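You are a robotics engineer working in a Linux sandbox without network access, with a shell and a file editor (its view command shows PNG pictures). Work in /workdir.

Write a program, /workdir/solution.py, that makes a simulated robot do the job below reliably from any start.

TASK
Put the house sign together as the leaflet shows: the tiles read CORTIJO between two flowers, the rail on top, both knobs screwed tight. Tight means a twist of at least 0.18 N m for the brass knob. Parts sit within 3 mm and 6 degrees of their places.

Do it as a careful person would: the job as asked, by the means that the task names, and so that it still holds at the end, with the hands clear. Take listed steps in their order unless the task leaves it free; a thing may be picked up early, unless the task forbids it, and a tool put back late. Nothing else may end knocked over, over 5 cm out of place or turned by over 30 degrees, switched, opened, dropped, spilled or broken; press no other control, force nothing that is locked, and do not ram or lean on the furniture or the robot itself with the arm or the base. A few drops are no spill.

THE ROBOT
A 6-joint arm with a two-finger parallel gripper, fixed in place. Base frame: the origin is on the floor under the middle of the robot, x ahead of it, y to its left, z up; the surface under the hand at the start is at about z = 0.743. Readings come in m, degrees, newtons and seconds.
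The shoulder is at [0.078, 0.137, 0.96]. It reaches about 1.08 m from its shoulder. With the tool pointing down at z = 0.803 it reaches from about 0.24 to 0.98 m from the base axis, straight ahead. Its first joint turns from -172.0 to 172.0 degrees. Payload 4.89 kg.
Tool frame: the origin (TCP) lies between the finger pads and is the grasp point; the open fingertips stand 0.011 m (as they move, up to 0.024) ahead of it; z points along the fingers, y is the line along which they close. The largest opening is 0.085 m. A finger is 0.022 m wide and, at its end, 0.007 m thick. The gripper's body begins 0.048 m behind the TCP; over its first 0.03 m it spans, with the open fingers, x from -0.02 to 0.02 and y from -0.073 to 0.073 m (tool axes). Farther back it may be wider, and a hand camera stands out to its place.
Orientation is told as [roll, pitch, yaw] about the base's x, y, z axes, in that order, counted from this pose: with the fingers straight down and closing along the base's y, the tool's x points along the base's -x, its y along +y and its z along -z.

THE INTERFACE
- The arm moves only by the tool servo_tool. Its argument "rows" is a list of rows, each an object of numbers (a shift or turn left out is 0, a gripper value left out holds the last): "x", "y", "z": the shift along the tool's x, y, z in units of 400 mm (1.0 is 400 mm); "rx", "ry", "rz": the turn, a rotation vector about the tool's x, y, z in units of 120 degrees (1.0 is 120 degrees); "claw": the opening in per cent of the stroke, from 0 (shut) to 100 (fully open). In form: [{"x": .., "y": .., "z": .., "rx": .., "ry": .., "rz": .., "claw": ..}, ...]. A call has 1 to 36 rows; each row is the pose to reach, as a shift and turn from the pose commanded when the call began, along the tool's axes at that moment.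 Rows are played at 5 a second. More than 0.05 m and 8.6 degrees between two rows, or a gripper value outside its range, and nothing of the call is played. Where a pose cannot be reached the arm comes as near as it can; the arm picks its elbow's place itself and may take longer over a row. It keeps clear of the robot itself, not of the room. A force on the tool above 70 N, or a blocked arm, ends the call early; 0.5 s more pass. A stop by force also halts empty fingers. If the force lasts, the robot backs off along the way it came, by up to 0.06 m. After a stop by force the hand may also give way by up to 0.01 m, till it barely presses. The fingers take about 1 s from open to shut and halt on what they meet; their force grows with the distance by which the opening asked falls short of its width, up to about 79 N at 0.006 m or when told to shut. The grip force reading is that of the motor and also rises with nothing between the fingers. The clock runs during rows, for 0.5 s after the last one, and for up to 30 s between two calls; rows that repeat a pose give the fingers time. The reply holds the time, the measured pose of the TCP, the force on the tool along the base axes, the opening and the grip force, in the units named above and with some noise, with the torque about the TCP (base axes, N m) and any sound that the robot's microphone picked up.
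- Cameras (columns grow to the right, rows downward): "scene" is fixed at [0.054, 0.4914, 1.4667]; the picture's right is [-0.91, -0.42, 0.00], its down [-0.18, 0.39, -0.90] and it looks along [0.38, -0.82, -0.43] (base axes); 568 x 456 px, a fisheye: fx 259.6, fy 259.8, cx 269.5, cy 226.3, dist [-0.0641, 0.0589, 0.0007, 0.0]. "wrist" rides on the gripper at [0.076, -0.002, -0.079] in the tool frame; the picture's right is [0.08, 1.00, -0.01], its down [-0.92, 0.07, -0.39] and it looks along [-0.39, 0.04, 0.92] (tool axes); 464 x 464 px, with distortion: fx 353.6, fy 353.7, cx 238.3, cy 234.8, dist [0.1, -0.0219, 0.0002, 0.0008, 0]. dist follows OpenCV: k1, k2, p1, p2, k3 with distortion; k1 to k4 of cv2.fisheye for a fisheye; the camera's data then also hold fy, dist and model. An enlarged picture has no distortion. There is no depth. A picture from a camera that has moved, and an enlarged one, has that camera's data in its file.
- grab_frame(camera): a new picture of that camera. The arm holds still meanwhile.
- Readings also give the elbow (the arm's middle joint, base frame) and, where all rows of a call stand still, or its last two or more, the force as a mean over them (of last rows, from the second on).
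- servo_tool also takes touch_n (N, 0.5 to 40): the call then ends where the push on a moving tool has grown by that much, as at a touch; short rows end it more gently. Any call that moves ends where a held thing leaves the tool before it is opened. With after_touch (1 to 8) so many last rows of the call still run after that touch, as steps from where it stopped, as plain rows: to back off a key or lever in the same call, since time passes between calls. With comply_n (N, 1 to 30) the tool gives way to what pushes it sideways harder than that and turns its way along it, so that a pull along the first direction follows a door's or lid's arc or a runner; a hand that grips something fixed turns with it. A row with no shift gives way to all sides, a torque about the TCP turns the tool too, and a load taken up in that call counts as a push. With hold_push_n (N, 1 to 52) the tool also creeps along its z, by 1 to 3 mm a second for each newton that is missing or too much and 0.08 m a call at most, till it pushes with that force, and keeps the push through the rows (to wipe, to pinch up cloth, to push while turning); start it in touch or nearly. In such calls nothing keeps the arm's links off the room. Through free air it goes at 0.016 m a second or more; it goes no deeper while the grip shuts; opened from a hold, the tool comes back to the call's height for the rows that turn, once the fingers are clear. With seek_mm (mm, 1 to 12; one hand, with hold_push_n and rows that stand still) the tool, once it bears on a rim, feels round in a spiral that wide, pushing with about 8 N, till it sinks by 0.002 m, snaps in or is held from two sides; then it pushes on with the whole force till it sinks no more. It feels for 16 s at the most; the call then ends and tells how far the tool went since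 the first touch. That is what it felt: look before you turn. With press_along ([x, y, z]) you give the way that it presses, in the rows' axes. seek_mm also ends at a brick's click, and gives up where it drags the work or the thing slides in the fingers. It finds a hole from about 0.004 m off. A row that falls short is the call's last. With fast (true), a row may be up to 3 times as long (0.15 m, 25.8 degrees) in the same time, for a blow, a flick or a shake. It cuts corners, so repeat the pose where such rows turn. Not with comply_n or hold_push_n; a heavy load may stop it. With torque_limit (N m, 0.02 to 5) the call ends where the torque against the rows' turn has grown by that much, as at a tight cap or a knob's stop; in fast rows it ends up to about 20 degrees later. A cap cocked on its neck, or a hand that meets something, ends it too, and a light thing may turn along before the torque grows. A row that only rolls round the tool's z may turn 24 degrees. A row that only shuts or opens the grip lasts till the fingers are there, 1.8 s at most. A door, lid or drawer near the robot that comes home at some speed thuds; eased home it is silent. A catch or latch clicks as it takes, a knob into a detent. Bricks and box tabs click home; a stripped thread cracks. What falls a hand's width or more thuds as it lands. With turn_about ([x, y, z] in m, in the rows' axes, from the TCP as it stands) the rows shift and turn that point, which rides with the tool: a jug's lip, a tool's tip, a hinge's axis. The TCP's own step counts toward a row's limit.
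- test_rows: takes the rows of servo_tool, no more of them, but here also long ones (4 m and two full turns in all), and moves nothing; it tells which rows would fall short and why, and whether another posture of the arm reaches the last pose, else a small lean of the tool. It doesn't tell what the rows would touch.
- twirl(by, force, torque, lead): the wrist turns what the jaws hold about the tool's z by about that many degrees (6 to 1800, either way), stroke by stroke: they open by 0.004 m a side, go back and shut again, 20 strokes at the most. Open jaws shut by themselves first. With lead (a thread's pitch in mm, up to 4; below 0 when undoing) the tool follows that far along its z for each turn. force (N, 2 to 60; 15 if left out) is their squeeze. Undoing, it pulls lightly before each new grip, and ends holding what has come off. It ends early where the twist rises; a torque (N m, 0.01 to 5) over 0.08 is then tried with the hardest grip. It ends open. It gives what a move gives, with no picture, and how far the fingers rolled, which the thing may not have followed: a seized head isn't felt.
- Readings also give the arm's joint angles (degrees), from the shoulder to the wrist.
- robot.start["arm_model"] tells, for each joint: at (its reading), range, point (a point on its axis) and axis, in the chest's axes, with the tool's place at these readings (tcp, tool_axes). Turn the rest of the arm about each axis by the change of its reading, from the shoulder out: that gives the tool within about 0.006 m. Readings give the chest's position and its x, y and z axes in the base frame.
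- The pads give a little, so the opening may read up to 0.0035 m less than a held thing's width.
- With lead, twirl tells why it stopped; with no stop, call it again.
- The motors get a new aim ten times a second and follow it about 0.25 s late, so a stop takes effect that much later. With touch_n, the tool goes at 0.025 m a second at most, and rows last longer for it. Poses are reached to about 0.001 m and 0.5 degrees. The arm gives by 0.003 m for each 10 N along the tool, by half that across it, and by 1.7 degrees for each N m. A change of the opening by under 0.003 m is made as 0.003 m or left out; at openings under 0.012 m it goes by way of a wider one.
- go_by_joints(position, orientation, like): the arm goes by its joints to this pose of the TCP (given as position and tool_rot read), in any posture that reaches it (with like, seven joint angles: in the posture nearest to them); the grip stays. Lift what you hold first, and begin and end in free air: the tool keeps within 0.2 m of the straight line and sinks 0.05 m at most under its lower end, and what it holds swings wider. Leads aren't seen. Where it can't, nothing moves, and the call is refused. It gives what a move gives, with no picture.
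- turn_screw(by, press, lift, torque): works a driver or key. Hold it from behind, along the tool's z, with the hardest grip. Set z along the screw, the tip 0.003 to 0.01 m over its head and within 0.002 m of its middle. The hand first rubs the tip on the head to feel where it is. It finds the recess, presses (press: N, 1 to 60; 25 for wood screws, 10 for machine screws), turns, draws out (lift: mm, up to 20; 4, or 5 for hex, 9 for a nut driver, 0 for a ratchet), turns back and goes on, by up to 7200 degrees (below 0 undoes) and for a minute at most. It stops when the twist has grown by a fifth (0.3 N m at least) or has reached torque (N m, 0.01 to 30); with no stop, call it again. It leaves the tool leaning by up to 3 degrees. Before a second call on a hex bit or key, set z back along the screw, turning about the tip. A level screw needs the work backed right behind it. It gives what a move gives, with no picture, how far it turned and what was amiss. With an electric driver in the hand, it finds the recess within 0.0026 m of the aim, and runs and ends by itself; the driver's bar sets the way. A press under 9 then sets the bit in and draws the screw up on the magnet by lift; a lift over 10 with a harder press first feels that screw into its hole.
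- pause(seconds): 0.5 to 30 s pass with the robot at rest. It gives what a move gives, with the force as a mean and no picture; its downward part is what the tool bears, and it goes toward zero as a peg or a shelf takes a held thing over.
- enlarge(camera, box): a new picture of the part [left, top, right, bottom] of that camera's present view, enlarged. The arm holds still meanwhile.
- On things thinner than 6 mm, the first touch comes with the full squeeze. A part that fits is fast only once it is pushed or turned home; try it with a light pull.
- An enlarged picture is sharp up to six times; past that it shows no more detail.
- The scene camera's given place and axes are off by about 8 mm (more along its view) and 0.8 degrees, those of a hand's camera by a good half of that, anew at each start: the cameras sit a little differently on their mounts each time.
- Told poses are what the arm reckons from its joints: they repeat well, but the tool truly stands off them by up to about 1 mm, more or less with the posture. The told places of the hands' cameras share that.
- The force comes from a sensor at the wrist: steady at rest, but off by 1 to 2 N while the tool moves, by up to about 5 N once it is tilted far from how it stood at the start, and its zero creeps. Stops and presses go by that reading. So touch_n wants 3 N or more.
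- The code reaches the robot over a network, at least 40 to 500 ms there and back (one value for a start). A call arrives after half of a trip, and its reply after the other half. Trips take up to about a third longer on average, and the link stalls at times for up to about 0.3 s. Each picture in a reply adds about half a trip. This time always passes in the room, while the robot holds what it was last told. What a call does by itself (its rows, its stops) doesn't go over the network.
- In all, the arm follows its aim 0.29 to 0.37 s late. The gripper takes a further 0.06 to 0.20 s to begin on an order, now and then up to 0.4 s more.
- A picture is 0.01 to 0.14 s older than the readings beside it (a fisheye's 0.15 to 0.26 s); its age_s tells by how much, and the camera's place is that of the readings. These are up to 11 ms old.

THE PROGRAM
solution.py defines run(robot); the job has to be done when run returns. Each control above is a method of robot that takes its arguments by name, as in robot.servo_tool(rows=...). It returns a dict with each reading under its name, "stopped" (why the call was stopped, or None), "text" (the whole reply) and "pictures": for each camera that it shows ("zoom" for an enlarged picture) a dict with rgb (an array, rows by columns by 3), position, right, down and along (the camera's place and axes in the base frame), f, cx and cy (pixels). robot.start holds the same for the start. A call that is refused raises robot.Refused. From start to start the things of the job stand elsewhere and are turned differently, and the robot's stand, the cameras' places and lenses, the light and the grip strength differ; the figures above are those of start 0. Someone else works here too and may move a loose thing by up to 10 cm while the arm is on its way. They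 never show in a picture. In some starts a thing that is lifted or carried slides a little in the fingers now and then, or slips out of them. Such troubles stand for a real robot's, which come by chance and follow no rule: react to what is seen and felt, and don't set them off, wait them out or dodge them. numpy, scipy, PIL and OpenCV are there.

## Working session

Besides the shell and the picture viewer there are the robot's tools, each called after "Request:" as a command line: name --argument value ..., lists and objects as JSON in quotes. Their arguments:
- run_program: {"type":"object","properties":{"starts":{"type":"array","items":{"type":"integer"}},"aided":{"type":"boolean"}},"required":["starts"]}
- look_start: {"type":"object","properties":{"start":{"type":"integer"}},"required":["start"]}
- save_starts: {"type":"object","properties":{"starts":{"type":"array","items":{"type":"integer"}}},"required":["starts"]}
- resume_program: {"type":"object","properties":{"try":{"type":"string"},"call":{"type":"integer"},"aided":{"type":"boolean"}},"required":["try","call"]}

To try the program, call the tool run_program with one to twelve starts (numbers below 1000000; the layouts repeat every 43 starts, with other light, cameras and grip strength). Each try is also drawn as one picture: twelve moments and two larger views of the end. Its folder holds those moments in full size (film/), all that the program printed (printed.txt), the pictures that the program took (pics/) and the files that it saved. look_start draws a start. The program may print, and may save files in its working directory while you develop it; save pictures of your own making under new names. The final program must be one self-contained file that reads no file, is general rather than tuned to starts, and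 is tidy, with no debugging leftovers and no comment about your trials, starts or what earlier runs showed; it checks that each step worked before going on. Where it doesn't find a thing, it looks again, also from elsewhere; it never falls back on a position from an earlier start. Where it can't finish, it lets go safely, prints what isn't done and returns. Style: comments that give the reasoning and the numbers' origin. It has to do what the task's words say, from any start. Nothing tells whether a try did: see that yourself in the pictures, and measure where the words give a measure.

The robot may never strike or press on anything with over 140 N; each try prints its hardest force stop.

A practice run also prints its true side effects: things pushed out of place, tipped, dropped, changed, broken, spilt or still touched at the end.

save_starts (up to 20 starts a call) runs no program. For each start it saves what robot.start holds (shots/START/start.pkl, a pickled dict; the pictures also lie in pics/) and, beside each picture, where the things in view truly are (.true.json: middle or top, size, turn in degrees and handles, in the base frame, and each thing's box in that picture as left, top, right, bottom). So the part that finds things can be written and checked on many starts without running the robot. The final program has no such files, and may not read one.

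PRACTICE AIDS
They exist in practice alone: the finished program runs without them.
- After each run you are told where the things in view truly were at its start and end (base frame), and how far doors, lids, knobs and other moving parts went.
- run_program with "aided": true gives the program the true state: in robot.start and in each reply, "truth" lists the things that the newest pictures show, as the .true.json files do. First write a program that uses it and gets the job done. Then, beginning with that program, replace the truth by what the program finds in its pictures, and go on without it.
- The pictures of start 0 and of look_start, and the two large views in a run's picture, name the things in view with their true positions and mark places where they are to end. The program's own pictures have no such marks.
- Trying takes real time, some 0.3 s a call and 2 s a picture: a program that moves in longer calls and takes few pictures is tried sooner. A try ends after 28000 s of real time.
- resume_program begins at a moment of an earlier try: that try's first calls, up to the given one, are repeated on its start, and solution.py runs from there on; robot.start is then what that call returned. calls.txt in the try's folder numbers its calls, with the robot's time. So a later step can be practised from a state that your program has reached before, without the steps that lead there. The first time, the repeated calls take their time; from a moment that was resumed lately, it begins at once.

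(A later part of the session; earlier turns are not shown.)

```bash
cd /workdir && cat dev/hooks.py tools/plantest.py tools/off.py tools/ed.py tools/log.sh tools/see.py build.sh; cat /tmp/src_ctx4a/70_grasp.py
```

```text
# ---- development hooks
import pickle, time, traceback
SHOTS=[]; TAG=['']; JOB=[]; FITS=[]; CALLS=[0]
np.set_printoptions(suppress=True,precision=4,linewidth=200)
_look=Lens.look
def look(self,*a,**k):
    rob=self.arm.robot; box={}
    class P:
        def enlarge(s,**kk): box['r']=rob.enlarge(**kk); return box['r']
    self.arm.robot=P()
    try: v=_look(self,*a,**k)
    finally: self.arm.robot=rob
    st=[f.name for f in traceback.extract_stack()[:-1]]
    SHOTS.append(dict(pic=box['r']['pictures']['zoom'],truth=box['r'].get('truth'),tool=(v.tool.p,v.tool.R),opening=self.arm.opening,mount=(self.mount.p,self.mount.R),tag=[n for n in st if n not in ('inspect','<listcomp>','sweep','w')][-1],stack=st[-5:]))
    v.index=len(SHOTS)-1
    return v
Lens.look=look
_fit=fit
def fit(thing,views,*a,**k):
    p0=thing.pose; _fit(thing,views,*a,**k)
    st=[f.name for f in traceback.extract_stack()[:-1] if f.name not in ('<genexpr>','best_of','<listcomp>')]
    FITS.append(dict(by=st[-1],shape=[n for n,v in globals().items() if v is thing.shape][:1],views=[getattr(v,'index',-1) for v in views],p0=(p0.p,p0.R),p=(thing.pose.p,thing.pose.R),scale=thing.scale,match=thing.match,name=thing.name))
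    return thing
def save(**extra): pickle.dump(dict(shots=SHOTS,fits=FITS,**extra),open('shots.pkl','wb'))
def T(r,name): return [t for t in r['truth'] if name in t['name']]
def show(a,tag=''):
    r=a.reply
    print(tag,r['clock'],r['position'],r['tool_rot'],'F',r.get('mean force',r['contact_force']),'T',r['torque'],'w',r['gripper_width'],r['grip_force'],extras(r) or '')
def extras(r): return {k:v for k,v in r.items() if k not in ('mean force','clock','position','tool_rot','contact_force','torque','gripper_width','grip_force','stopped','text','joint angles','elbow','chest position','chest axes','truth','pictures','arm_model') and not k.startswith('joints allow')}
def wrapm(cls,name,before=None,after=None):
    f=getattr(cls,name)
    def w(self,*a,**k):
        if before: before(self,*a,**k)
        r=f(self,*a,**k)
        if after: after(self,r,*a,**k)
        return r
    setattr(cls,name,w)
T0=time.time()
def _note(self,r,reply):
    CALLS[0]+=1
    e={k:v for k,v in extras(reply).items() if 'changed by as much' not in str(v) and 'torque grew' not in str(v)}
    if e: print('   !',CALLS[0]+len(SHOTS),reply['clock'],reply['position'],reply['gripper_width'],str(e)[:170])
wrapm(Arm,'note',after=_note)
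wrapm(Job,'__init__',after=lambda s,r,*a:JOB.append(s))
def tp(t): return dict(shape=[n for n,v in globals().items() if v is t.shape][0],p=t.pose.p.round(5).tolist(),r=turn_of(t.pose.R).round(3).tolist(),s=round(float(t.scale),5),name=t.name)
STATES=[]
def state(j):
    b=j.bench
    return dict(call=CALLS[0]+len(SHOTS),table=float(b.table),mount=(b.lens.mount.p.tolist(),turn_of(b.lens.mount.R).tolist()),bearing=j.scout.bearing and float(j.scout.bearing),frame=b.frame and tp(b.frame),loose=[tp(t) for t in b.loose],holders=[tp(t) for t in b.holders],fitted={k:tp(t) for k,t in b.fitted.items()},top=b.top.outline.tolist(),room=b.room.outline.tolist())
def _att(s,name,step):
    STATES.append(dict(state(s),step=name)); print('==',name,'call',CALLS[0]+len(SHOTS),'pic',len(SHOTS),'t',s.arm.reply['clock'],'real %.0f'%(time.time()-T0))
wrapm(Job,'attempt',before=_att)
def near_truth(t):
    for s in SHOTS[::-1]:
        c=[u for u in s['truth'] or [] if norm(np.array(u['centre'][:2])-t.middle[:2])<0.015 and 'holder' not in u['name']]
        if c: return '| true %s %s yaw %s tilt %s z %s'%(c[0]['name'],((t.middle-c[0]['centre'])[:2]*1000).round(1),c[0]['yaw'],c[0]['tilt'],c[0]['foot_top_z'][0])
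    return ''
def desc(t): return '%s %s yaw %.1f up %.2f m %.2f %s'%(t.name,t.pose.p,t.pose.yaw if t.stands else heading(t.pose.R[:,2]),t.pose.R[2,2],t.match,near_truth(t))
wrapm(Scout,'enter',before=lambda s,t:print('  enter',len(SHOTS),desc(t)))
wrapm(Scout,'find_frame',after=lambda s,r,*a:print('  frame',s.bench.frame and (desc(s.bench.frame),round(float(s.bench.frame.scale),4)),'table %.4f'%s.bench.table))
wrapm(Scout,'spot_frame',after=lambda s,r:print('  bearing %.1f'%r))
def lastfit():
    f=FITS[-1]; return '%s %s m %.2f'%((Pose(*f['p0']).into(f['p'][0])*1000).round(1),turn_of(f['p0'][1].T@f['p'][1]).round(2),f['match'])
wrapm(Scout,'measure',after=lambda s,r,*a,**k:print('  measure',r.name,lastfit()))
def _g(s,thing,point,yaw,width,gap,depth,lift,tilt=0,lean=0,cost=0.0): s.d='x%d g%.0f d%.0f t%d l%d'%(point[0],gap,depth,tilt,lean)
wrapm(Grasp,'__init__',before=_g)
wrapm(Hand,'pick',after=lambda s,r,t,g:print('  picked',t.name,g.d,'look',lastfit(),'w %.1f'%((s.arm.opening-g.width)*1000)))
def true_hold(b):
    t=b.in_hand()[0]; c=[u for u in SHOTS[-1]['truth'] or [] if norm(np.array(u['centre'])-t.middle)<0.03]
    if not c: return ''
    d=(c[0]['centre']-t.middle)@t.pose.R*1000-[0,0,{KNOB:4.5,RAIL:-3.75}.get(t.shape,0)]
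    return 'TRUE %s tilt %s'%(d.round(1),c[0]['tilt'])+(' SLIP' if norm(d)>2.8 or 1<c[0]['tilt']<88 else '')
import builtins, io
LOG=open('log.txt','w')
def print(*a):
    b=io.StringIO(); builtins.print(*a,file=b); s=b.getvalue(); LOG.write(s); LOG.flush()
    if s[:2] not in ('  ','==') or 'SLIP' in s or 'sound' in s or 'thud' in s: builtins.print(s.strip()[:110])
_run=run
def run(robot):
    try: _run(robot)
    finally:
        try:
            JOB[0].bench.lens.look()
        finally: save(states=STATES)
        print('real %.0f'%(time.time()-T0),'pics',len(SHOTS),'calls',CALLS[0])
import sys; sys.path.insert(0,'/workdir/tools')
from lay import *
_G=Grasp.__init__
def gi(self,thing,point,yaw,width,gap,depth,lift,tilt=0,lean=0,cost=0.0):
    _G(self,thing,point,yaw,width,gap,depth,lift,tilt,lean,cost); self.d='x%d g%.0f d%.0f t%d l%d'%(point[0],gap,depth,tilt,lean)
Grasp.__init__=gi
def world(n):
    a=Arm(FakeRobot(n)); L=Lens(a); B=Bench(a,L); T=layout(n)
    f=[t for t in T if 'frame' in t['name']][0]; s=f['size'][0]/.385; B.frame=from_truth(f,s); B.table=B.frame.pose.p[2]
    az=a.bearing(B.frame.pose.p)
    B.room.add([a.base,a.around(.5,az-20,0),a.around(.72,az-15,0),a.around(.8,az+5,0),a.around(.73,az+30,0)]); B.note_place(B.frame)
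    for t in T:
        if t is f or not any(k in t['name'] for k in ('tile','rail','knob')) or 'holder' in t['name']: continue
        th=from_truth(t,s)
        if th is None:
            th=Thing(KNOB,upright([*t['centre'][:2],B.table],t['yaw'])*Pose(np.array([-16,0,12.4])*MM*s,turn(90*Y)),s,'knob')
        elif th.shape is TILE: B.holders.append(Thing(HOLDER,th.pose.at_height(B.table),s)); th.pose=th.pose.at_height(B.table+.0055)
        else: th.pose=th.pose.at_height(B.table+(RAIL_LIP*MM*s if th.shape is RAIL else 0))
        B.loose.append(th); B.note_place(th)
    return a,L,B,s
if __name__=='__main__':
  for n in map(int,sys.argv[1:]):
    a,L,B,s=world(n); o='%2d'%n; t0=time.time()
    if stud_overreach(a,B.frame)>0:
        goals=list(islice(nearer_places(B),8)); p=best_plan(B,B.frame,frame_grasps(B.frame),goals)
        if p: g=goals[p[2]]; o+=' FRAME %s %.0f %s'%((B.frame.pose.into(g.p)*1000).round()[:2],wrap(g.yaw-B.frame.pose.yaw),p[1].d); B.frame.pose=g
        else: o+=' FRAME NONE %d'%len(goals)
    for k,name in enumerate(SIGN):
        seat=Pose(np.array([(k-4)*PITCH,0,POCKET_FLOOR])*MM*s); c=[t for t in B.loose if t.name==name.lower()]
        if c:
            t=c[0]; p=best_plan(B,t,tile_grasps(t),[B.frame.pose*seat]); B.loose.remove(t)
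            if not p: o+=' | %s NONE'%name
            elif p[1].d!='x0 g7 d9 t0 l0': o+=' | %s %s c%.0f'%(name[0],p[1].d,p[0])
        B.fitted[k]=Thing(TILE,seat,s)
    t=[t for t in B.loose if t.shape is RAIL][0]; seats=[upright(POST_TOP*MM*s*Z,y) for y in (0,180)]
    p=best_plan(B,t,rail_grasps(t),[B.frame.pose*q for q in seats]); o+=' | RAIL '+(p[1].d if p else 'NONE'); B.loose.remove(t); B.fitted['rail']=Thing(RAIL,seats[0],s)
    for t in [t for t in B.loose if t.shape is KNOB]:
        spots=B.free_spots(t); goals=[upright(q,y) for q in spots for y in range(0,360,30)]
        if t.pose.R[2,2]>.5:
            p=best_plan(B,t,knob_grasps(t,[0]),goals[:3]); o+=' | K '+(p[1].d if p else 'NONE')
        else:
            o+=' | L%d '%len(spots)
            for y in range(8):
                t.pose=t.pose.turned(45*Z,t.middle); p=next(plans(B,t,lying_grasps(t,[30,60]),goals),None); o+=str(abs(int(p[1].d.split('t')[1].split()[0]))//10) if p else '-'
    print(o,'%.0fs'%(time.time()-t0),flush=True)
"""offline harness: loads src/*.py into this namespace and rebuilds Views from shots.pkl"""
import glob,pickle,sys,os,json,time
sys.path.insert(0,'/workdir/tools')
from mont import mont
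for _f in sorted(glob.glob('/workdir/src/*.py')): exec(compile(open(_f).read(),_f,'exec'))
np.set_printoptions(suppress=True,precision=2,linewidth=170)
class FakeRobot:
    def __init__(s,n): s.start=pickle.load(open(f'/workdir/shots/{n}/start.pkl','rb'))
    def grab_frame(s,camera): return s.start
def load(run,mounted=False):
    n=int(run.rstrip('/').split('start')[1].split('_')[0])
    a=Arm(FakeRobot(n if os.path.exists(f'/workdir/shots/{n}') else 0)); L=Lens(a)
    D=pickle.load(open(run+'/shots.pkl','rb')); V=[]
    if mounted: L.mount=Pose(*D['shots'][-1]['mount']); L.doubt=1*MM
    for i,s in enumerate(D['shots']):
        v=View(s['pic'],L,Pose(*s['tool']),s['opening']); v.tag=s['tag']; v.truth=s['truth']; v.stack=s['stack']; v.index=i; v.opening=s['opening']; V.append(v)
    L.bracket=V[0].tool.inverse()*V[0].told; L.D=D
    return a,L,V
def truths(V):
    d={}
    for v in V:
        for t in v.truth or []: d[t['name']+str(np.round(t['centre'],2))]=t
    return list(d.values())
def bgr(v,gamma=1,mask=False):
    im=(255*(np.clip(v.rgb if hasattr(v,'rgb') else v,0,255)[...,::-1]/255.)**gamma).astype(np.uint8).copy()
    if mask: cv2.drawContours(im,cv2.findContours(v.clear,cv2.RETR_LIST,cv2.CHAIN_APPROX_NONE)[0],-1,(255,255,0),1)
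    return im
def gray(a,lo,hi): return np.clip((a-lo)/(hi-lo)*255,0,255).astype(np.uint8)[...,None].repeat(3,2)
def label(im,t): cv2.putText(im,str(t),(3,14),0,0.5,(255,255,255),3); cv2.putText(im,str(t),(3,14),0,0.5,(0,0,0),1); return im
def draw(v,things,k=1,gamma=1,crop=None,col=(0,255,0)):
    im=cv2.resize(bgr(v,gamma),None,fx=k,fy=k,interpolation=cv2.INTER_CUBIC)
    for t in things:
        P,_=t.shape.edges(t.into(v.pose.p))
        for u in v.project(t.out(P)):
            if abs(u).max()<1e4: cv2.circle(im,tuple(np.rint(((u+.5)*k-.5)*8).astype(int)),9,col,-1,cv2.LINE_AA,3)
    return im
def load8(n):
    a,L,V=load(f'runs/008_start{n}'); p,R,z=pickle.load(open('tools/M008.pkl','rb'))[n]; L.mount=Pose(p,R); return a,L,V,z
def from_truth(t,s):
    c=np.array(t['centre']); z=t['foot_top_z'][0]; n=t['name']
    if 'frame' in n: return Thing(FRAME,upright([*c[:2],z],t['yaw']),s,n)
    if n.endswith('tile'): return Thing(TILE,upright([*c[:2],z],t['yaw']),s,n.split()[-2])
    if 'rail' in n: return Thing(RAIL,upright([*c[:2],z+RAIL_LIP*MM*s],t['yaw']),s,n)
    if 'knob' in n:
        if t['tilt']<45: return Thing(KNOB,upright([*c[:2],z],t['yaw']),s,n)
import glob
def sub(old,new,count=1):
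    hits=[p for p in sorted(glob.glob('/workdir/src/*.py')+['/workdir/dev/hooks.py']) if old in open(p).read()]
    assert len(hits)==1 or (hits and count==0),(hits,old[:80])
    for p in hits:
        s=open(p).read(); assert count==0 or s.count(old)==count,(s.count(old),old[:80])
        open(p,'w').write(s.replace(old,new))
def span(a,b,new):
    hits=[p for p in sorted(glob.glob('/workdir/src/*.py')) if a in open(p).read()]
    assert len(hits)==1,(hits,a); s=open(hits[0]).read(); i=s.index(a); j=s.index(b,i+1) if b else len(s)
    open(hits[0],'w').write(s[:i]+new+s[j:])
#!/bin/bash
grep -v "changed by as much.*{" $(ls /workdir/runs/$1/log.txt 2>/dev/null || echo /workdir/runs/$1/printed.txt) | sed -e 's/stopped in row [0-9]*: the force on the tool changed.*/touch/' -e 's/; the commanded pose.*//' | cut -c1-${2:-150}
"""see.py run idx... : montage of pictures with the best fit that used each; 'ls' lists the pictures"""
import sys; sys.path.insert(0,'/workdir/tools')
from off import *
def thing(f,k='p'): return Thing(globals()[f['shape'][0]],Pose(*f[k]),f['scale'],f['name'])
def pic(L,V,i,size=360,g=0.8):
    F=[f for f in L.D['fits'] if i in f['views'] and f['shape'] and len(f['views'])<=3]
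    f=max(F,key=lambda f:f['match']) if F else None
    im=draw(V[i],[thing(f)] if f else [],gamma=g)
    return label(cv2.resize(im,(size,size),interpolation=cv2.INTER_AREA),'%d %s %s'%(i,V[i].tag,'%.2f'%f['match'] if f else ''))
if __name__=='__main__':
    ims=[]
    for w in sys.argv[1:]:
        if 'start' in w: a,L,V=load('runs/'+w,True)
        elif w=='ls':
            import itertools
            print(' '.join('%s:%d-%d'%(k,g[0].index,g[-1].index) for k,g in ((k,list(g)) for k,g in itertools.groupby(V,key=lambda v:v.tag)))[:1800])
        else: ims.append(pic(L,V,int(w)))
    if ims: mont(ims,'/tmp/a.png',min(5,len(ims)))
#!/bin/bash
# build.sh dev [extra.py] : with hooks ; build.sh : final
cd /workdir
if [ "$1" = dev ]; then cat src/*.py dev/hooks.py $2 > solution.py; else cat src/*.py | grep -v '#DEV$' > solution.py; fi
python -c "import ast;ast.parse(open('solution.py').read())" && wc -l solution.py

# ---------------------------------------------------------------- ways to take hold

class Grasp:
    """The fingers close level, across the heading yaw, on a point of the thing, with their tips
    depth beyond it. tilt raises them towards that heading. lean tips the hand sideways; a standing
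    tile follows that as the fingers shut. All lengths are given in mm."""

    def __init__(self, thing, point, yaw, width, gap, depth, lift, tilt=0, lean=0, cost=0.0):
        self.width = width * MM * thing.scale
        self.opening, self.lift = self.width + 2 * gap * MM, lift * MM
        self.cost = cost + abs(tilt) / 8 + (lean / 3) ** 2
        point, axes = thing.out(np.array(point) * MM), pointing(yaw, tilt)
        square = Pose(point - (tip_reach(self.width) - depth * MM) * axes[:, 2], axes)
        tool = square.turned(lean * towards(yaw), point)
        tips = tool.out(corners(box(11.5, self.opening / 2 / MM + 8, (0, tip_reach(self.width) / MM))))
        rise = max(0, thing.corners()[:, 2].min() + 2.5 * MM - tips[:, 2].min()) * Z  # keeps them off the table
        self.tool = thing.pose.inverse() * tool.shifted(rise)  # the tool in the thing's coordinates
        shut = square if thing.shape is TILE and thing.stands else tool
        self.hold = shut.shifted(rise).inverse() * thing.pose  # the held thing in the tool's


def tile_grasps(tile):
    """By the faces, near the top. Between close neighbours the fingers open less, go in only with
    their thin ends, or keep to one side."""
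    return [Grasp(tile, (x, 0, TILE_HEIGHT - depth), tile.pose.yaw + side, TILE_THICK, gap, depth, 70, tilt, lean,
                  abs(x) / 4 + (7 - gap) / 4 + (18 - depth) / 6)
            for side, x, (gap, depth), tilt, lean in product(
                (0, 180), (0, -4, 4, -9, 9), ((7, 18), (7, 9), (3.5, 9), (3.5, 5)), range(-32, 33, 8),
                (0, -4, 4, -8, 8))]


def rail_grasps(rail):
    """Across the middle, where it balances."""
    return [Grasp(rail, (x, 0, 0), rail.pose.yaw + side, RAIL_WIDTH, 8, 6, 30, tilt, lean, (x / 12) ** 2)
            for side, x, tilt, lean in product((0, 180), range(-45, 46, 15), range(-48, 49, 6), (0, -4, 4, -8, 8))]


def frame_grasps(frame):
    """Across both walls of its channel."""
    return [Grasp(frame, (0, 0, 18), frame.pose.yaw + side, 14.5, 9, 8, 22, tilt)
            for side, tilt in product((0, 180), range(-30, 31, 6))]


def knob_grasps(knob, tilts=(0,)):
    """By the band, from any side. The knob is round, so in the hand it is the same from all of them."""
    grasps = []
    for yaw, gap, tilt in product(range(0, 360, 15), (9, 4), tilts):
        grasps.append(Grasp(knob, (0, 0, 11.5), knob.pose.yaw + yaw, 24.8, gap, 8.5, 45, tilt, cost=(9 - gap) / 4))
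        grasps[-1].hold = grasps[-1].hold * upright((0, 0, 0), yaw)
    return grasps


def lying_grasps(thing, tilts):
    """For a thing on its side, with the hand leaning over its top end by these angles."""
    yaw = heading(-thing.pose.R[:, 2])
    return [Grasp(thing, (0, 0, 15.5), yaw + side, 24.8, gap, 5.5, 45, -tilt if side else tilt, cost=(9 - gap) / 4)
            for side, gap, tilt in product((0, 180), (9, 4), tilts)]


GRASPS = {TILE: tile_grasps, RAIL: rail_grasps, KNOB: knob_grasps}


def plans(bench, thing, grasps, goals):
    """Grasps that work both where the thing is and at one of the goals: cost, grasp, the goal's number."""
    for grasp in sorted(grasps, key=lambda grasp: grasp.cost):
        cost = grasp.cost + bench.crowding(thing.pose * grasp.tool, grasp, thing)
        if cost < np.inf:
            rolls = [bench.arm.posture(thing.pose * grasp.tool)[2]]
            tools = [goal * grasp.hold.inverse() for goal in goals]
            costs = [bench.crowding(tool, grasp, thing) + abs(bench.arm.posture(tool)[2] - rolls[0]) / 300
                     + 0.5 * number / len(tools) for number, tool in enumerate(tools)]
            if min(costs, default=np.inf) < np.inf:
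                yield cost + min(costs), grasp, int(np.argmin(costs))


def best_plan(bench, thing, grasps, goals):
    return min(islice(plans(bench, thing, grasps, goals), 24), key=lambda plan: plan[0], default=None)


def stud_overreach(arm, frame):
    """The fingers must point straight down over both studs, from 2 cm above a knob's first place there."""
    tools = [Pose(frame.out(np.array([end * STUD, 0, STUD_TOP + 45]) * MM), DOWN) for end in (-1, 1)]
    return max(map(arm.overreach, tools))


def nearer_places(bench):
    """Poses for the frame with both studs in reach and room left to grip the other parts, the nearest first."""
    frame = bench.frame
    rim = strokes(box_lines(box(192.5, 35, (0, 6)), foot=False), 8 * MM)[0]
    moves = sorted(product(range(-210, 211, 15), range(-120, 121, 8), range(-24, 25, 2)),
                   key=lambda move: norm(np.array(move) * (1, 1, 2)))
    for x, y, yaw in moves:
        moved = frame.moved(frame.pose * upright((x * MM, y * MM, 0), yaw))
        studs = moved.out(np.outer((-1, 1), STUD * MM * X))
        if (bench.arm.radius(studs).max() < 0.93 and bench.room.beyond(moved.out(rim)).max() < 0.015
                and stud_overreach(bench.arm, moved) < -6 * MM
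                and all(moved.distance(other.middle) > 0.038 and other.distance(moved.out(rim)).min() > 0.01
                        for other in bench.things(but=frame))):
            yield moved.pose
```

```bash
cd /workdir && for d in runs/01[4-9]_* runs/020_*; do f=$d/log.txt; [ -f $f ] || f=$d/printed.txt; echo "$d: $(grep -A3 'picked rail' $f | cut -c1-130 | tr '\n' '|' | cut -c1-330)"; done | grep picked; grep -h SLIP runs/*/log.txt runs/01[4-8]*/printed.txt | cut -c1-140 | sort -u
```

```text
runs/016_start2:   picked rail x0 g8 d6 t0 l0 look [-0.   0.2  0. ] [0. 0. 0.] m 0.89 w 0.1|  hold [-0.  -0.  -0.3] [0.  0.2 0. ] 0.97 0.98 [-0.   0.1  0. ]|  over [ 0.  -0.8  0. ] 0.97|   ! 260 550.7 [0.8288, 0.3063, 0.8383] stopped in row 15: the force on the tool changed by as much as was asked; the commanded po|
runs/018_start0:   picked rail x0 g8 d6 t-36 l0 look [-0.  -0.2  0. ] [0. 0. 0.] m 0.89 w 0.1|  hold [-0.   0.  -2.5] [ 0.  -0.7 -0. ] 0.92 0.98 [-0.  -0.4  0. ] TRUE [ 1.6  0.2 -0.6] tilt 0|  over [ 0.  -0.7  0. ] 0.93|  lower [0.7 0.6 0.1] stopped in row 15: the force on the tool changed by as much as was asked; the commanded pose now lies on 
runs/018_start1:   picked rail x0 g8 d6 t18 l0 look [ 0.  -0.8  0. ] [0. 0. 0.] m 0.82 w 0.0|  hold [-0.   0.   0.4] [ 0.   0.2 -0. ] 0.88 0.92 [-0.  -0.9 -0. ] TRUE [-0.4 -0.7 -0.5] tilt 0|  over [-0.  -0.5  0. ] 0.97|  lower [ 0.1 -0.4 -0.6] stopped in row 15: the force on the tool changed by as much as was asked; the commanded pose now lies o
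runs/018_start10:   picked rail x0 g8 d6 t-42 l4 look [ 0.  -0.1  0. ] [0. 0. 0.] m 0.87 w 0.4|  hold [-0.   0.  -0.9] [-0.  -0.2 -0. ] 0.98 0.99 [0.  0.3 0. ] TRUE [-0.4  0.4  0.1] tilt 4 SLIP|  over [0.  0.2 0. ] 0.87|  lower [ 0.6 -0.2  0.5] stopped in row 15: the force on the tool changed by as much as was asked; the commanded pose now lies o
runs/018_start13:   picked rail x0 g8 d6 t0 l0 look [ 0.  -0.5  0. ] [0. 0. 0.] m 0.89 w -0.1|  hold [-0.  -0.  -0.6] [ 0.   0.1 -0. ] 0.95 0.96 [-0.  -0.1 -0. ] TRUE [-0.1  0.1 -0.2] tilt 0|  over [0.  0.1 0. ] 0.95|  lower [-0.  -0.4 -0.3] stopped in row 15: the force on the tool changed by as much as was asked; the commanded pose now lies on |
runs/018_start16:   picked rail x0 g8 d6 t0 l0 look [0.  0.1 0. ] [0. 0. 0.] m 0.89 w -0.2|   ! 279 623.1 [0.7272, 0.6079, 0.8729] 0.0 {'stopped in row 4': 'the held thing left the tool; the commanded pose is now the meas|Trouble with the rail: a move ended early: stopped in row 4: the held thing left the tool; the commanded pose is now the measu
runs/018_start21:   picked rail x-15 g8 d6 t-36 l8 look [-0.   0.2  0. ] [0. 0. 0.] m 0.85 w 0.1|  hold [ 0.  -0.  -3.2] [ 0.   8.3 -0. ] 0.67 0.68 [-0.  -0.5  0. ] TRUE [-0.7 -0.3 -3. ] tilt 10 SLIP|  over [-0.  -0.2  0. ] 0.96|  lower [-0.6 -0.3 -0.1] stopped in row 15: the force on the tool changed by as much as was asked; the commanded pose n
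runs/018_start33:   picked rail x0 g8 d6 t-36 l0 look [0.  0.2 0. ] [0. 0. 0.] m 0.86 w -0.0|  hold [-0.   0.   0.6] [ 0.   0.5 -0. ] 0.90 0.90 [ 0.   0.1 -0. ] TRUE [0.2 0.1 0.1] tilt 0|  over [ 0.  -0.4  0. ] 0.97|  lower [-0.3 -0.2  0.1] stopped in row 15: the force on the tool changed by as much as was asked; the commanded pose now lies on |
runs/018_start36:   picked rail x-30 g8 d6 t-48 l4 look [-0.   0.5  0. ] [0. 0. 0.] m 0.92 w 0.3|  hold [ 0.   0.  -0.9] [-0.   3.5 -0. ] 0.81 0.97 [ 0.   0.4 -0. ] TRUE [-0.1 -0.3 -1.2] tilt 4 SLIP|  over [-0.   0.7  0. ] 0.94|  lower [ 0.5 -0.2  1. ] stopped in row 15: the force on the tool changed by as much as was asked; the commanded pose no
runs/018_start4:   picked rail x0 g8 d6 t-18 l0 look [-0.  0.  0.] [0. 0. 0.] m 0.93 w -0.0|  hold [-0.  -0.  -1.7] [0.  1.5 0. ] 0.93 0.90 [ 0.  -0.2 -0. ] TRUE [-0.5 -0.1 -0.2] tilt 1|  over [0.  0.1 0. ] 0.96|  lower [0.5 0.5 1.4] stopped in row 15: the force on the tool changed by as much as was asked; the commanded pose now lies on the|
runs/020_start21:   picked rail x-15 g8 d6 t-36 l8 look [-0.   0.3  0. ] [0. 0. 0.] m 0.87 w 0.1|   ! 275 599.8 [0.832, 0.2943, 0.8987] 0.0 {'stopped in row 11': 'the held thing left the tool; the commanded pose is now the meas|Trouble with the rail: a move ended early: stopped in row 11: the held thing left the tool; the commanded pose is now th
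runs/020_start33:   picked rail x0 g8 d6 t-36 l0 look [ 0. -0.  0.] [0. 0. 0.] m 0.89 w -0.0|  hold [-0.  -0.  -0.3] [ 0.  -0.5 -0. ] 0.87 0.88 TRUE [ 0.3 -0.2 -0.5] tilt 1|  over [ 0.  -0.3  0. ] 0.98|  lower [ 0.5  0.7 -0.3] stopped in row 15: the force on the tool changed by as much as was asked; the commanded pose now lies on |
runs/020_start8:   picked rail x0 g8 d6 t0 l0 look [ 0.  -0.1  0. ] [0. 0. 0.] m 0.93 w -0.2|  hold [-0.  -0.  -1.6] [-0.  -0.8  0. ] 0.86 0.95 TRUE [ 0.2  0.3 -1.4] tilt 0|  over [-0.  -0.2  0. ] 0.94|  lower [ 0.8 -0.1  1.7] stopped in row 15: the force on the tool changed by as much as was asked; the commanded pose now lies on |
  hold [ 0.   0.  -0.9] [-0.   3.5 -0. ] 0.81 0.97 [ 0.   0.4 -0. ] TRUE [-0.1 -0.3 -1.2] tilt 4 SLIP
  hold [ 0.   0.  -2.1] [0. 1. 0.] 0.81 0.92 [ 0.   0.1 -0. ] TRUE [-0.7 -0.1 -2.8] tilt 0 SLIP
  hold [ 0.  -0.  -2.3] [ 0. -1. -0.] 0.71 0.81 [ 0. -0.  0.] TRUE [ 0.3  0.3 -3. ] tilt 0 SLIP
  hold [ 0.  -0.  -3.2] [ 0.   8.3 -0. ] 0.67 0.68 [-0.  -0.5  0. ] TRUE [-0.7 -0.3 -3. ] tilt 10 SLIP
  hold [ 0. -0. -3.] [-0.   1.4 -0. ] 0.81 0.98 [-0.   0.4  0. ] TRUE [ 1.   0.2 -2.8] tilt 0 SLIP
  hold [ 0.4  0.  -9.8] [-0.  -0.8  0. ] 0.45 0.89 [-0.  -0.4  0. ] TRUE [ -0.4  -0.2 -10.4] tilt 1 SLIP
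  hold [ 1.1  0.  -5.4] [-0.  -0.5 -0. ] 0.76 0.68 [ 0.  -0.4  0. ] TRUE [-2.4  0.2 -7. ] tilt 2 SLIP
  hold [ 1.6  0.  -5.2] [ 0.  -0.7 -0. ] 0.60 0.65 [ 0.  -0.2 -0. ] TRUE [-2.1  0.2 -7.8] tilt 2 SLIP
  hold [-0.   0.  -0.9] [-0.  -0.2 -0. ] 0.98 0.99 [0.  0.3 0. ] TRUE [-0.4  0.4  0.1] tilt 4 SLIP
  hold [-0.1  0.  -6.3] [ 0.  -0.1 -0. ] 0.65 0.72 [-0.   0.1  0. ] TRUE [-2.4  1.3 -7.1] tilt 2 SLIP
  hold [-0.3  0.  -4.1] [0. 0. 0.] 0.55 0.76 TRUE [-0.   0.4 -3.4] tilt 0 SLIP
  hold [-1.1  0.  -4.1] [ 0.  -0.3 -0. ] 0.49 0.90 [-0.  -0.1  0. ] TRUE [-0.6  0.1 -7.4] tilt 0 SLIP
  hold [-4.  -0.  -8.2] [0.  2.5 0. ] 0.78 0.95 [0.  0.5 0. ] TRUE [-2.7  0.8 -7.1] tilt 2 SLIP
```

```bash
cd /workdir && cat tools/lay.py; ls runs/020_start21; tail -30 runs/020_start21/log.txt | cut -c1-170; for d in runs/019_* runs/020_*; do echo $d $(grep -c picked $d/log.txt) $(grep -c SLIP $d/log.txt); done | tr '\n' ';'
```

```text
import sys; sys.path.insert(0,'/workdir/tools')
from off import *
def layout(n):
    d={}
    for m in range(n,300,43):
        for f in glob.glob(f'/workdir/shots/{m}/pics/*.true.json'):
            J=json.load(open(f)); J=J if isinstance(J,list) else J.get('things',J)
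            for t in J:
                if 'centre' in t and not any(t['name']==u['name'] and norm(np.array(t['centre'][:2])-u['centre'][:2])<0.008 for u in d.values()): d[len(d)]=t
    return list(d.values())
if __name__=='__main__':
    a=Arm(FakeRobot(0))
    for n in range(40):
        T=layout(n); g=lambda k:[t for t in T if k in t['name']]
        if not g('frame'): print(n,'none'); continue
        f=g('frame')[0]; s=f['size'][0]/.385; F=from_truth(f,s); st=a.radius(F.out([[-STUD*MM,0,0],[STUD*MM,0,0]]))
        rel=lambda t:(wrap(2*(t['yaw']-a.bearing(np.array(t['centre']))))/2)
        o='%2d fr %.2f %3d st %.2f'%(n,a.radius(F.pose.p),rel(f),st.max())
        for t in g('rail'): o+=' | rail %.2f %3d'%(a.radius(np.array(t['centre'])),rel(t))
        tl=[t for t in T if t['name'].endswith('tile')]
        if tl: t=max(tl,key=lambda t:a.radius(np.array(t['centre']))); o+=' | %d tile %.2f %3d'%(len(tl),a.radius(np.array(t['centre'])),rel(t))
        o+=' | kn '+' '.join('%.2f%s'%(a.radius(np.array(t['centre'])),'L' if t['tilt']>45 else '') for t in g('brass knob'))
        print(o)
calls.txt
film
film.png
log.txt
pics
printed.txt
shots.pkl
solution.py
  lower [-0.2  0.  -0.2] stopped in row 18: the force on the tool changed by as much as was asked; the commanded pose now lies on the row's line, as far along as the tool
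  accept O [-0.5 -0.5  0.5] [-0.   0.1  0. ] 0.97
== tile 9 (flower) call 242 pic 67 t 533.6 real 351
  picked flower x0 g7 d9 t0 l0 look [-0.4 -1.1  0. ] [0.   0.   1.42] m 0.90 w 0.1
  hold [-0.  0.  1.] [0. 0. 0.] 0.80 0.93 TRUE [ 0.1 -0.5  0.9] tilt 0
  over [-0.  -0.4  0. ] 0.88
  lower [-0.9 -0.2 -0.2] stopped in row 18: the force on the tool changed by as much as was asked; the commanded pose now lies on the row's line, as far along as the tool
  accept flower [-0.8 -0.4  0.7] [0. 0. 0.] 0.97
== the rail call 259 pic 71 t 569.2 real 374
  measure frame [-0.3  0.1  0. ] [0.   0.   0.04] m 0.88
  measure rail [-0.2 -0.5  0. ] [0.   0.   0.06] m 0.96
  picked rail x-15 g8 d6 t-36 l8 look [-0.   0.3  0. ] [0. 0. 0.] m 0.87 w 0.1
   ! 275 599.8 [0.832, 0.2943, 0.8987] 0.0 {'stopped in row 11': 'the held thing left the tool; the commanded pose is now the measured one'}
Trouble with the rail: a move ended early: stopped in row 11: the held thing left the tool; the commanded pose is now the measured one.
  measure frame [-0.1  0.1  0. ] [ 0.    0.   -0.07] m 0.90
  measure rail [-0.1  0.8  0. ] [0.   0.   0.03] m 0.72
  enter 85 rail [0.8946 0.2791 0.7479] yaw 129.8 up 1.00 m 0.72 | true top rail [0.6 0.1] yaw -50.0 tilt 27 z 0.741
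  measure frame [ 0.4 -0.   0. ] [ 0.    0.   -0.01] m 0.93
  measure rail [0.2 0.1 0. ] [ 0.    0.   -0.02] m 0.75
Trouble with the rail: the fingers shut to 20.6 mm at the rail.
  measure frame [-0.7  0.   0. ] [ 0.    0.   -0.03] m 0.88
Trouble with the rail: not found: rail.
  measure frame [ 0.7 -0.4  0. ] [0.   0.   0.01] m 0.92
  enter 149 knob [ 0.8256 -0.085   0.7405] yaw 0.0 up 1.00 m 0.82 | true brass knob [0.6 0. ] yaw -64.0 tilt 0 z 0.741
  enter 151 knob [ 0.9367 -0.1401  0.7405] yaw 0.0 up 1.00 m 0.85 | true brass knob [-0.3 -0.1] yaw -76.0 tilt 0 z 0.741
Trouble with the rail: not found: rail.
  measure frame [0.2 0.1 0. ] [0.   0.   0.04] m 0.92
Trouble with the rail: not found: rail.
Not done: the rail, starting the left knob, tightening the left knob, starting the right knob, tightening the right knob, the last check of the tiles.
real 724 pics 208 calls 350
runs/019_start11 9 0;runs/019_start12 9 0;runs/019_start14 10 0;runs/019_start15 9 0;runs/019_start17 10 0;runs/019_start18 9 0;runs/019_start19 9 0;runs/019_start20 9 0;runs/019_start3 10 0;runs/019_start5 9 0;runs/019_start7 9 0;runs/019_start8 0 0;runs/020_start21 10 0;runs/020_start33 15 0;runs/020_start8 13 1;
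```

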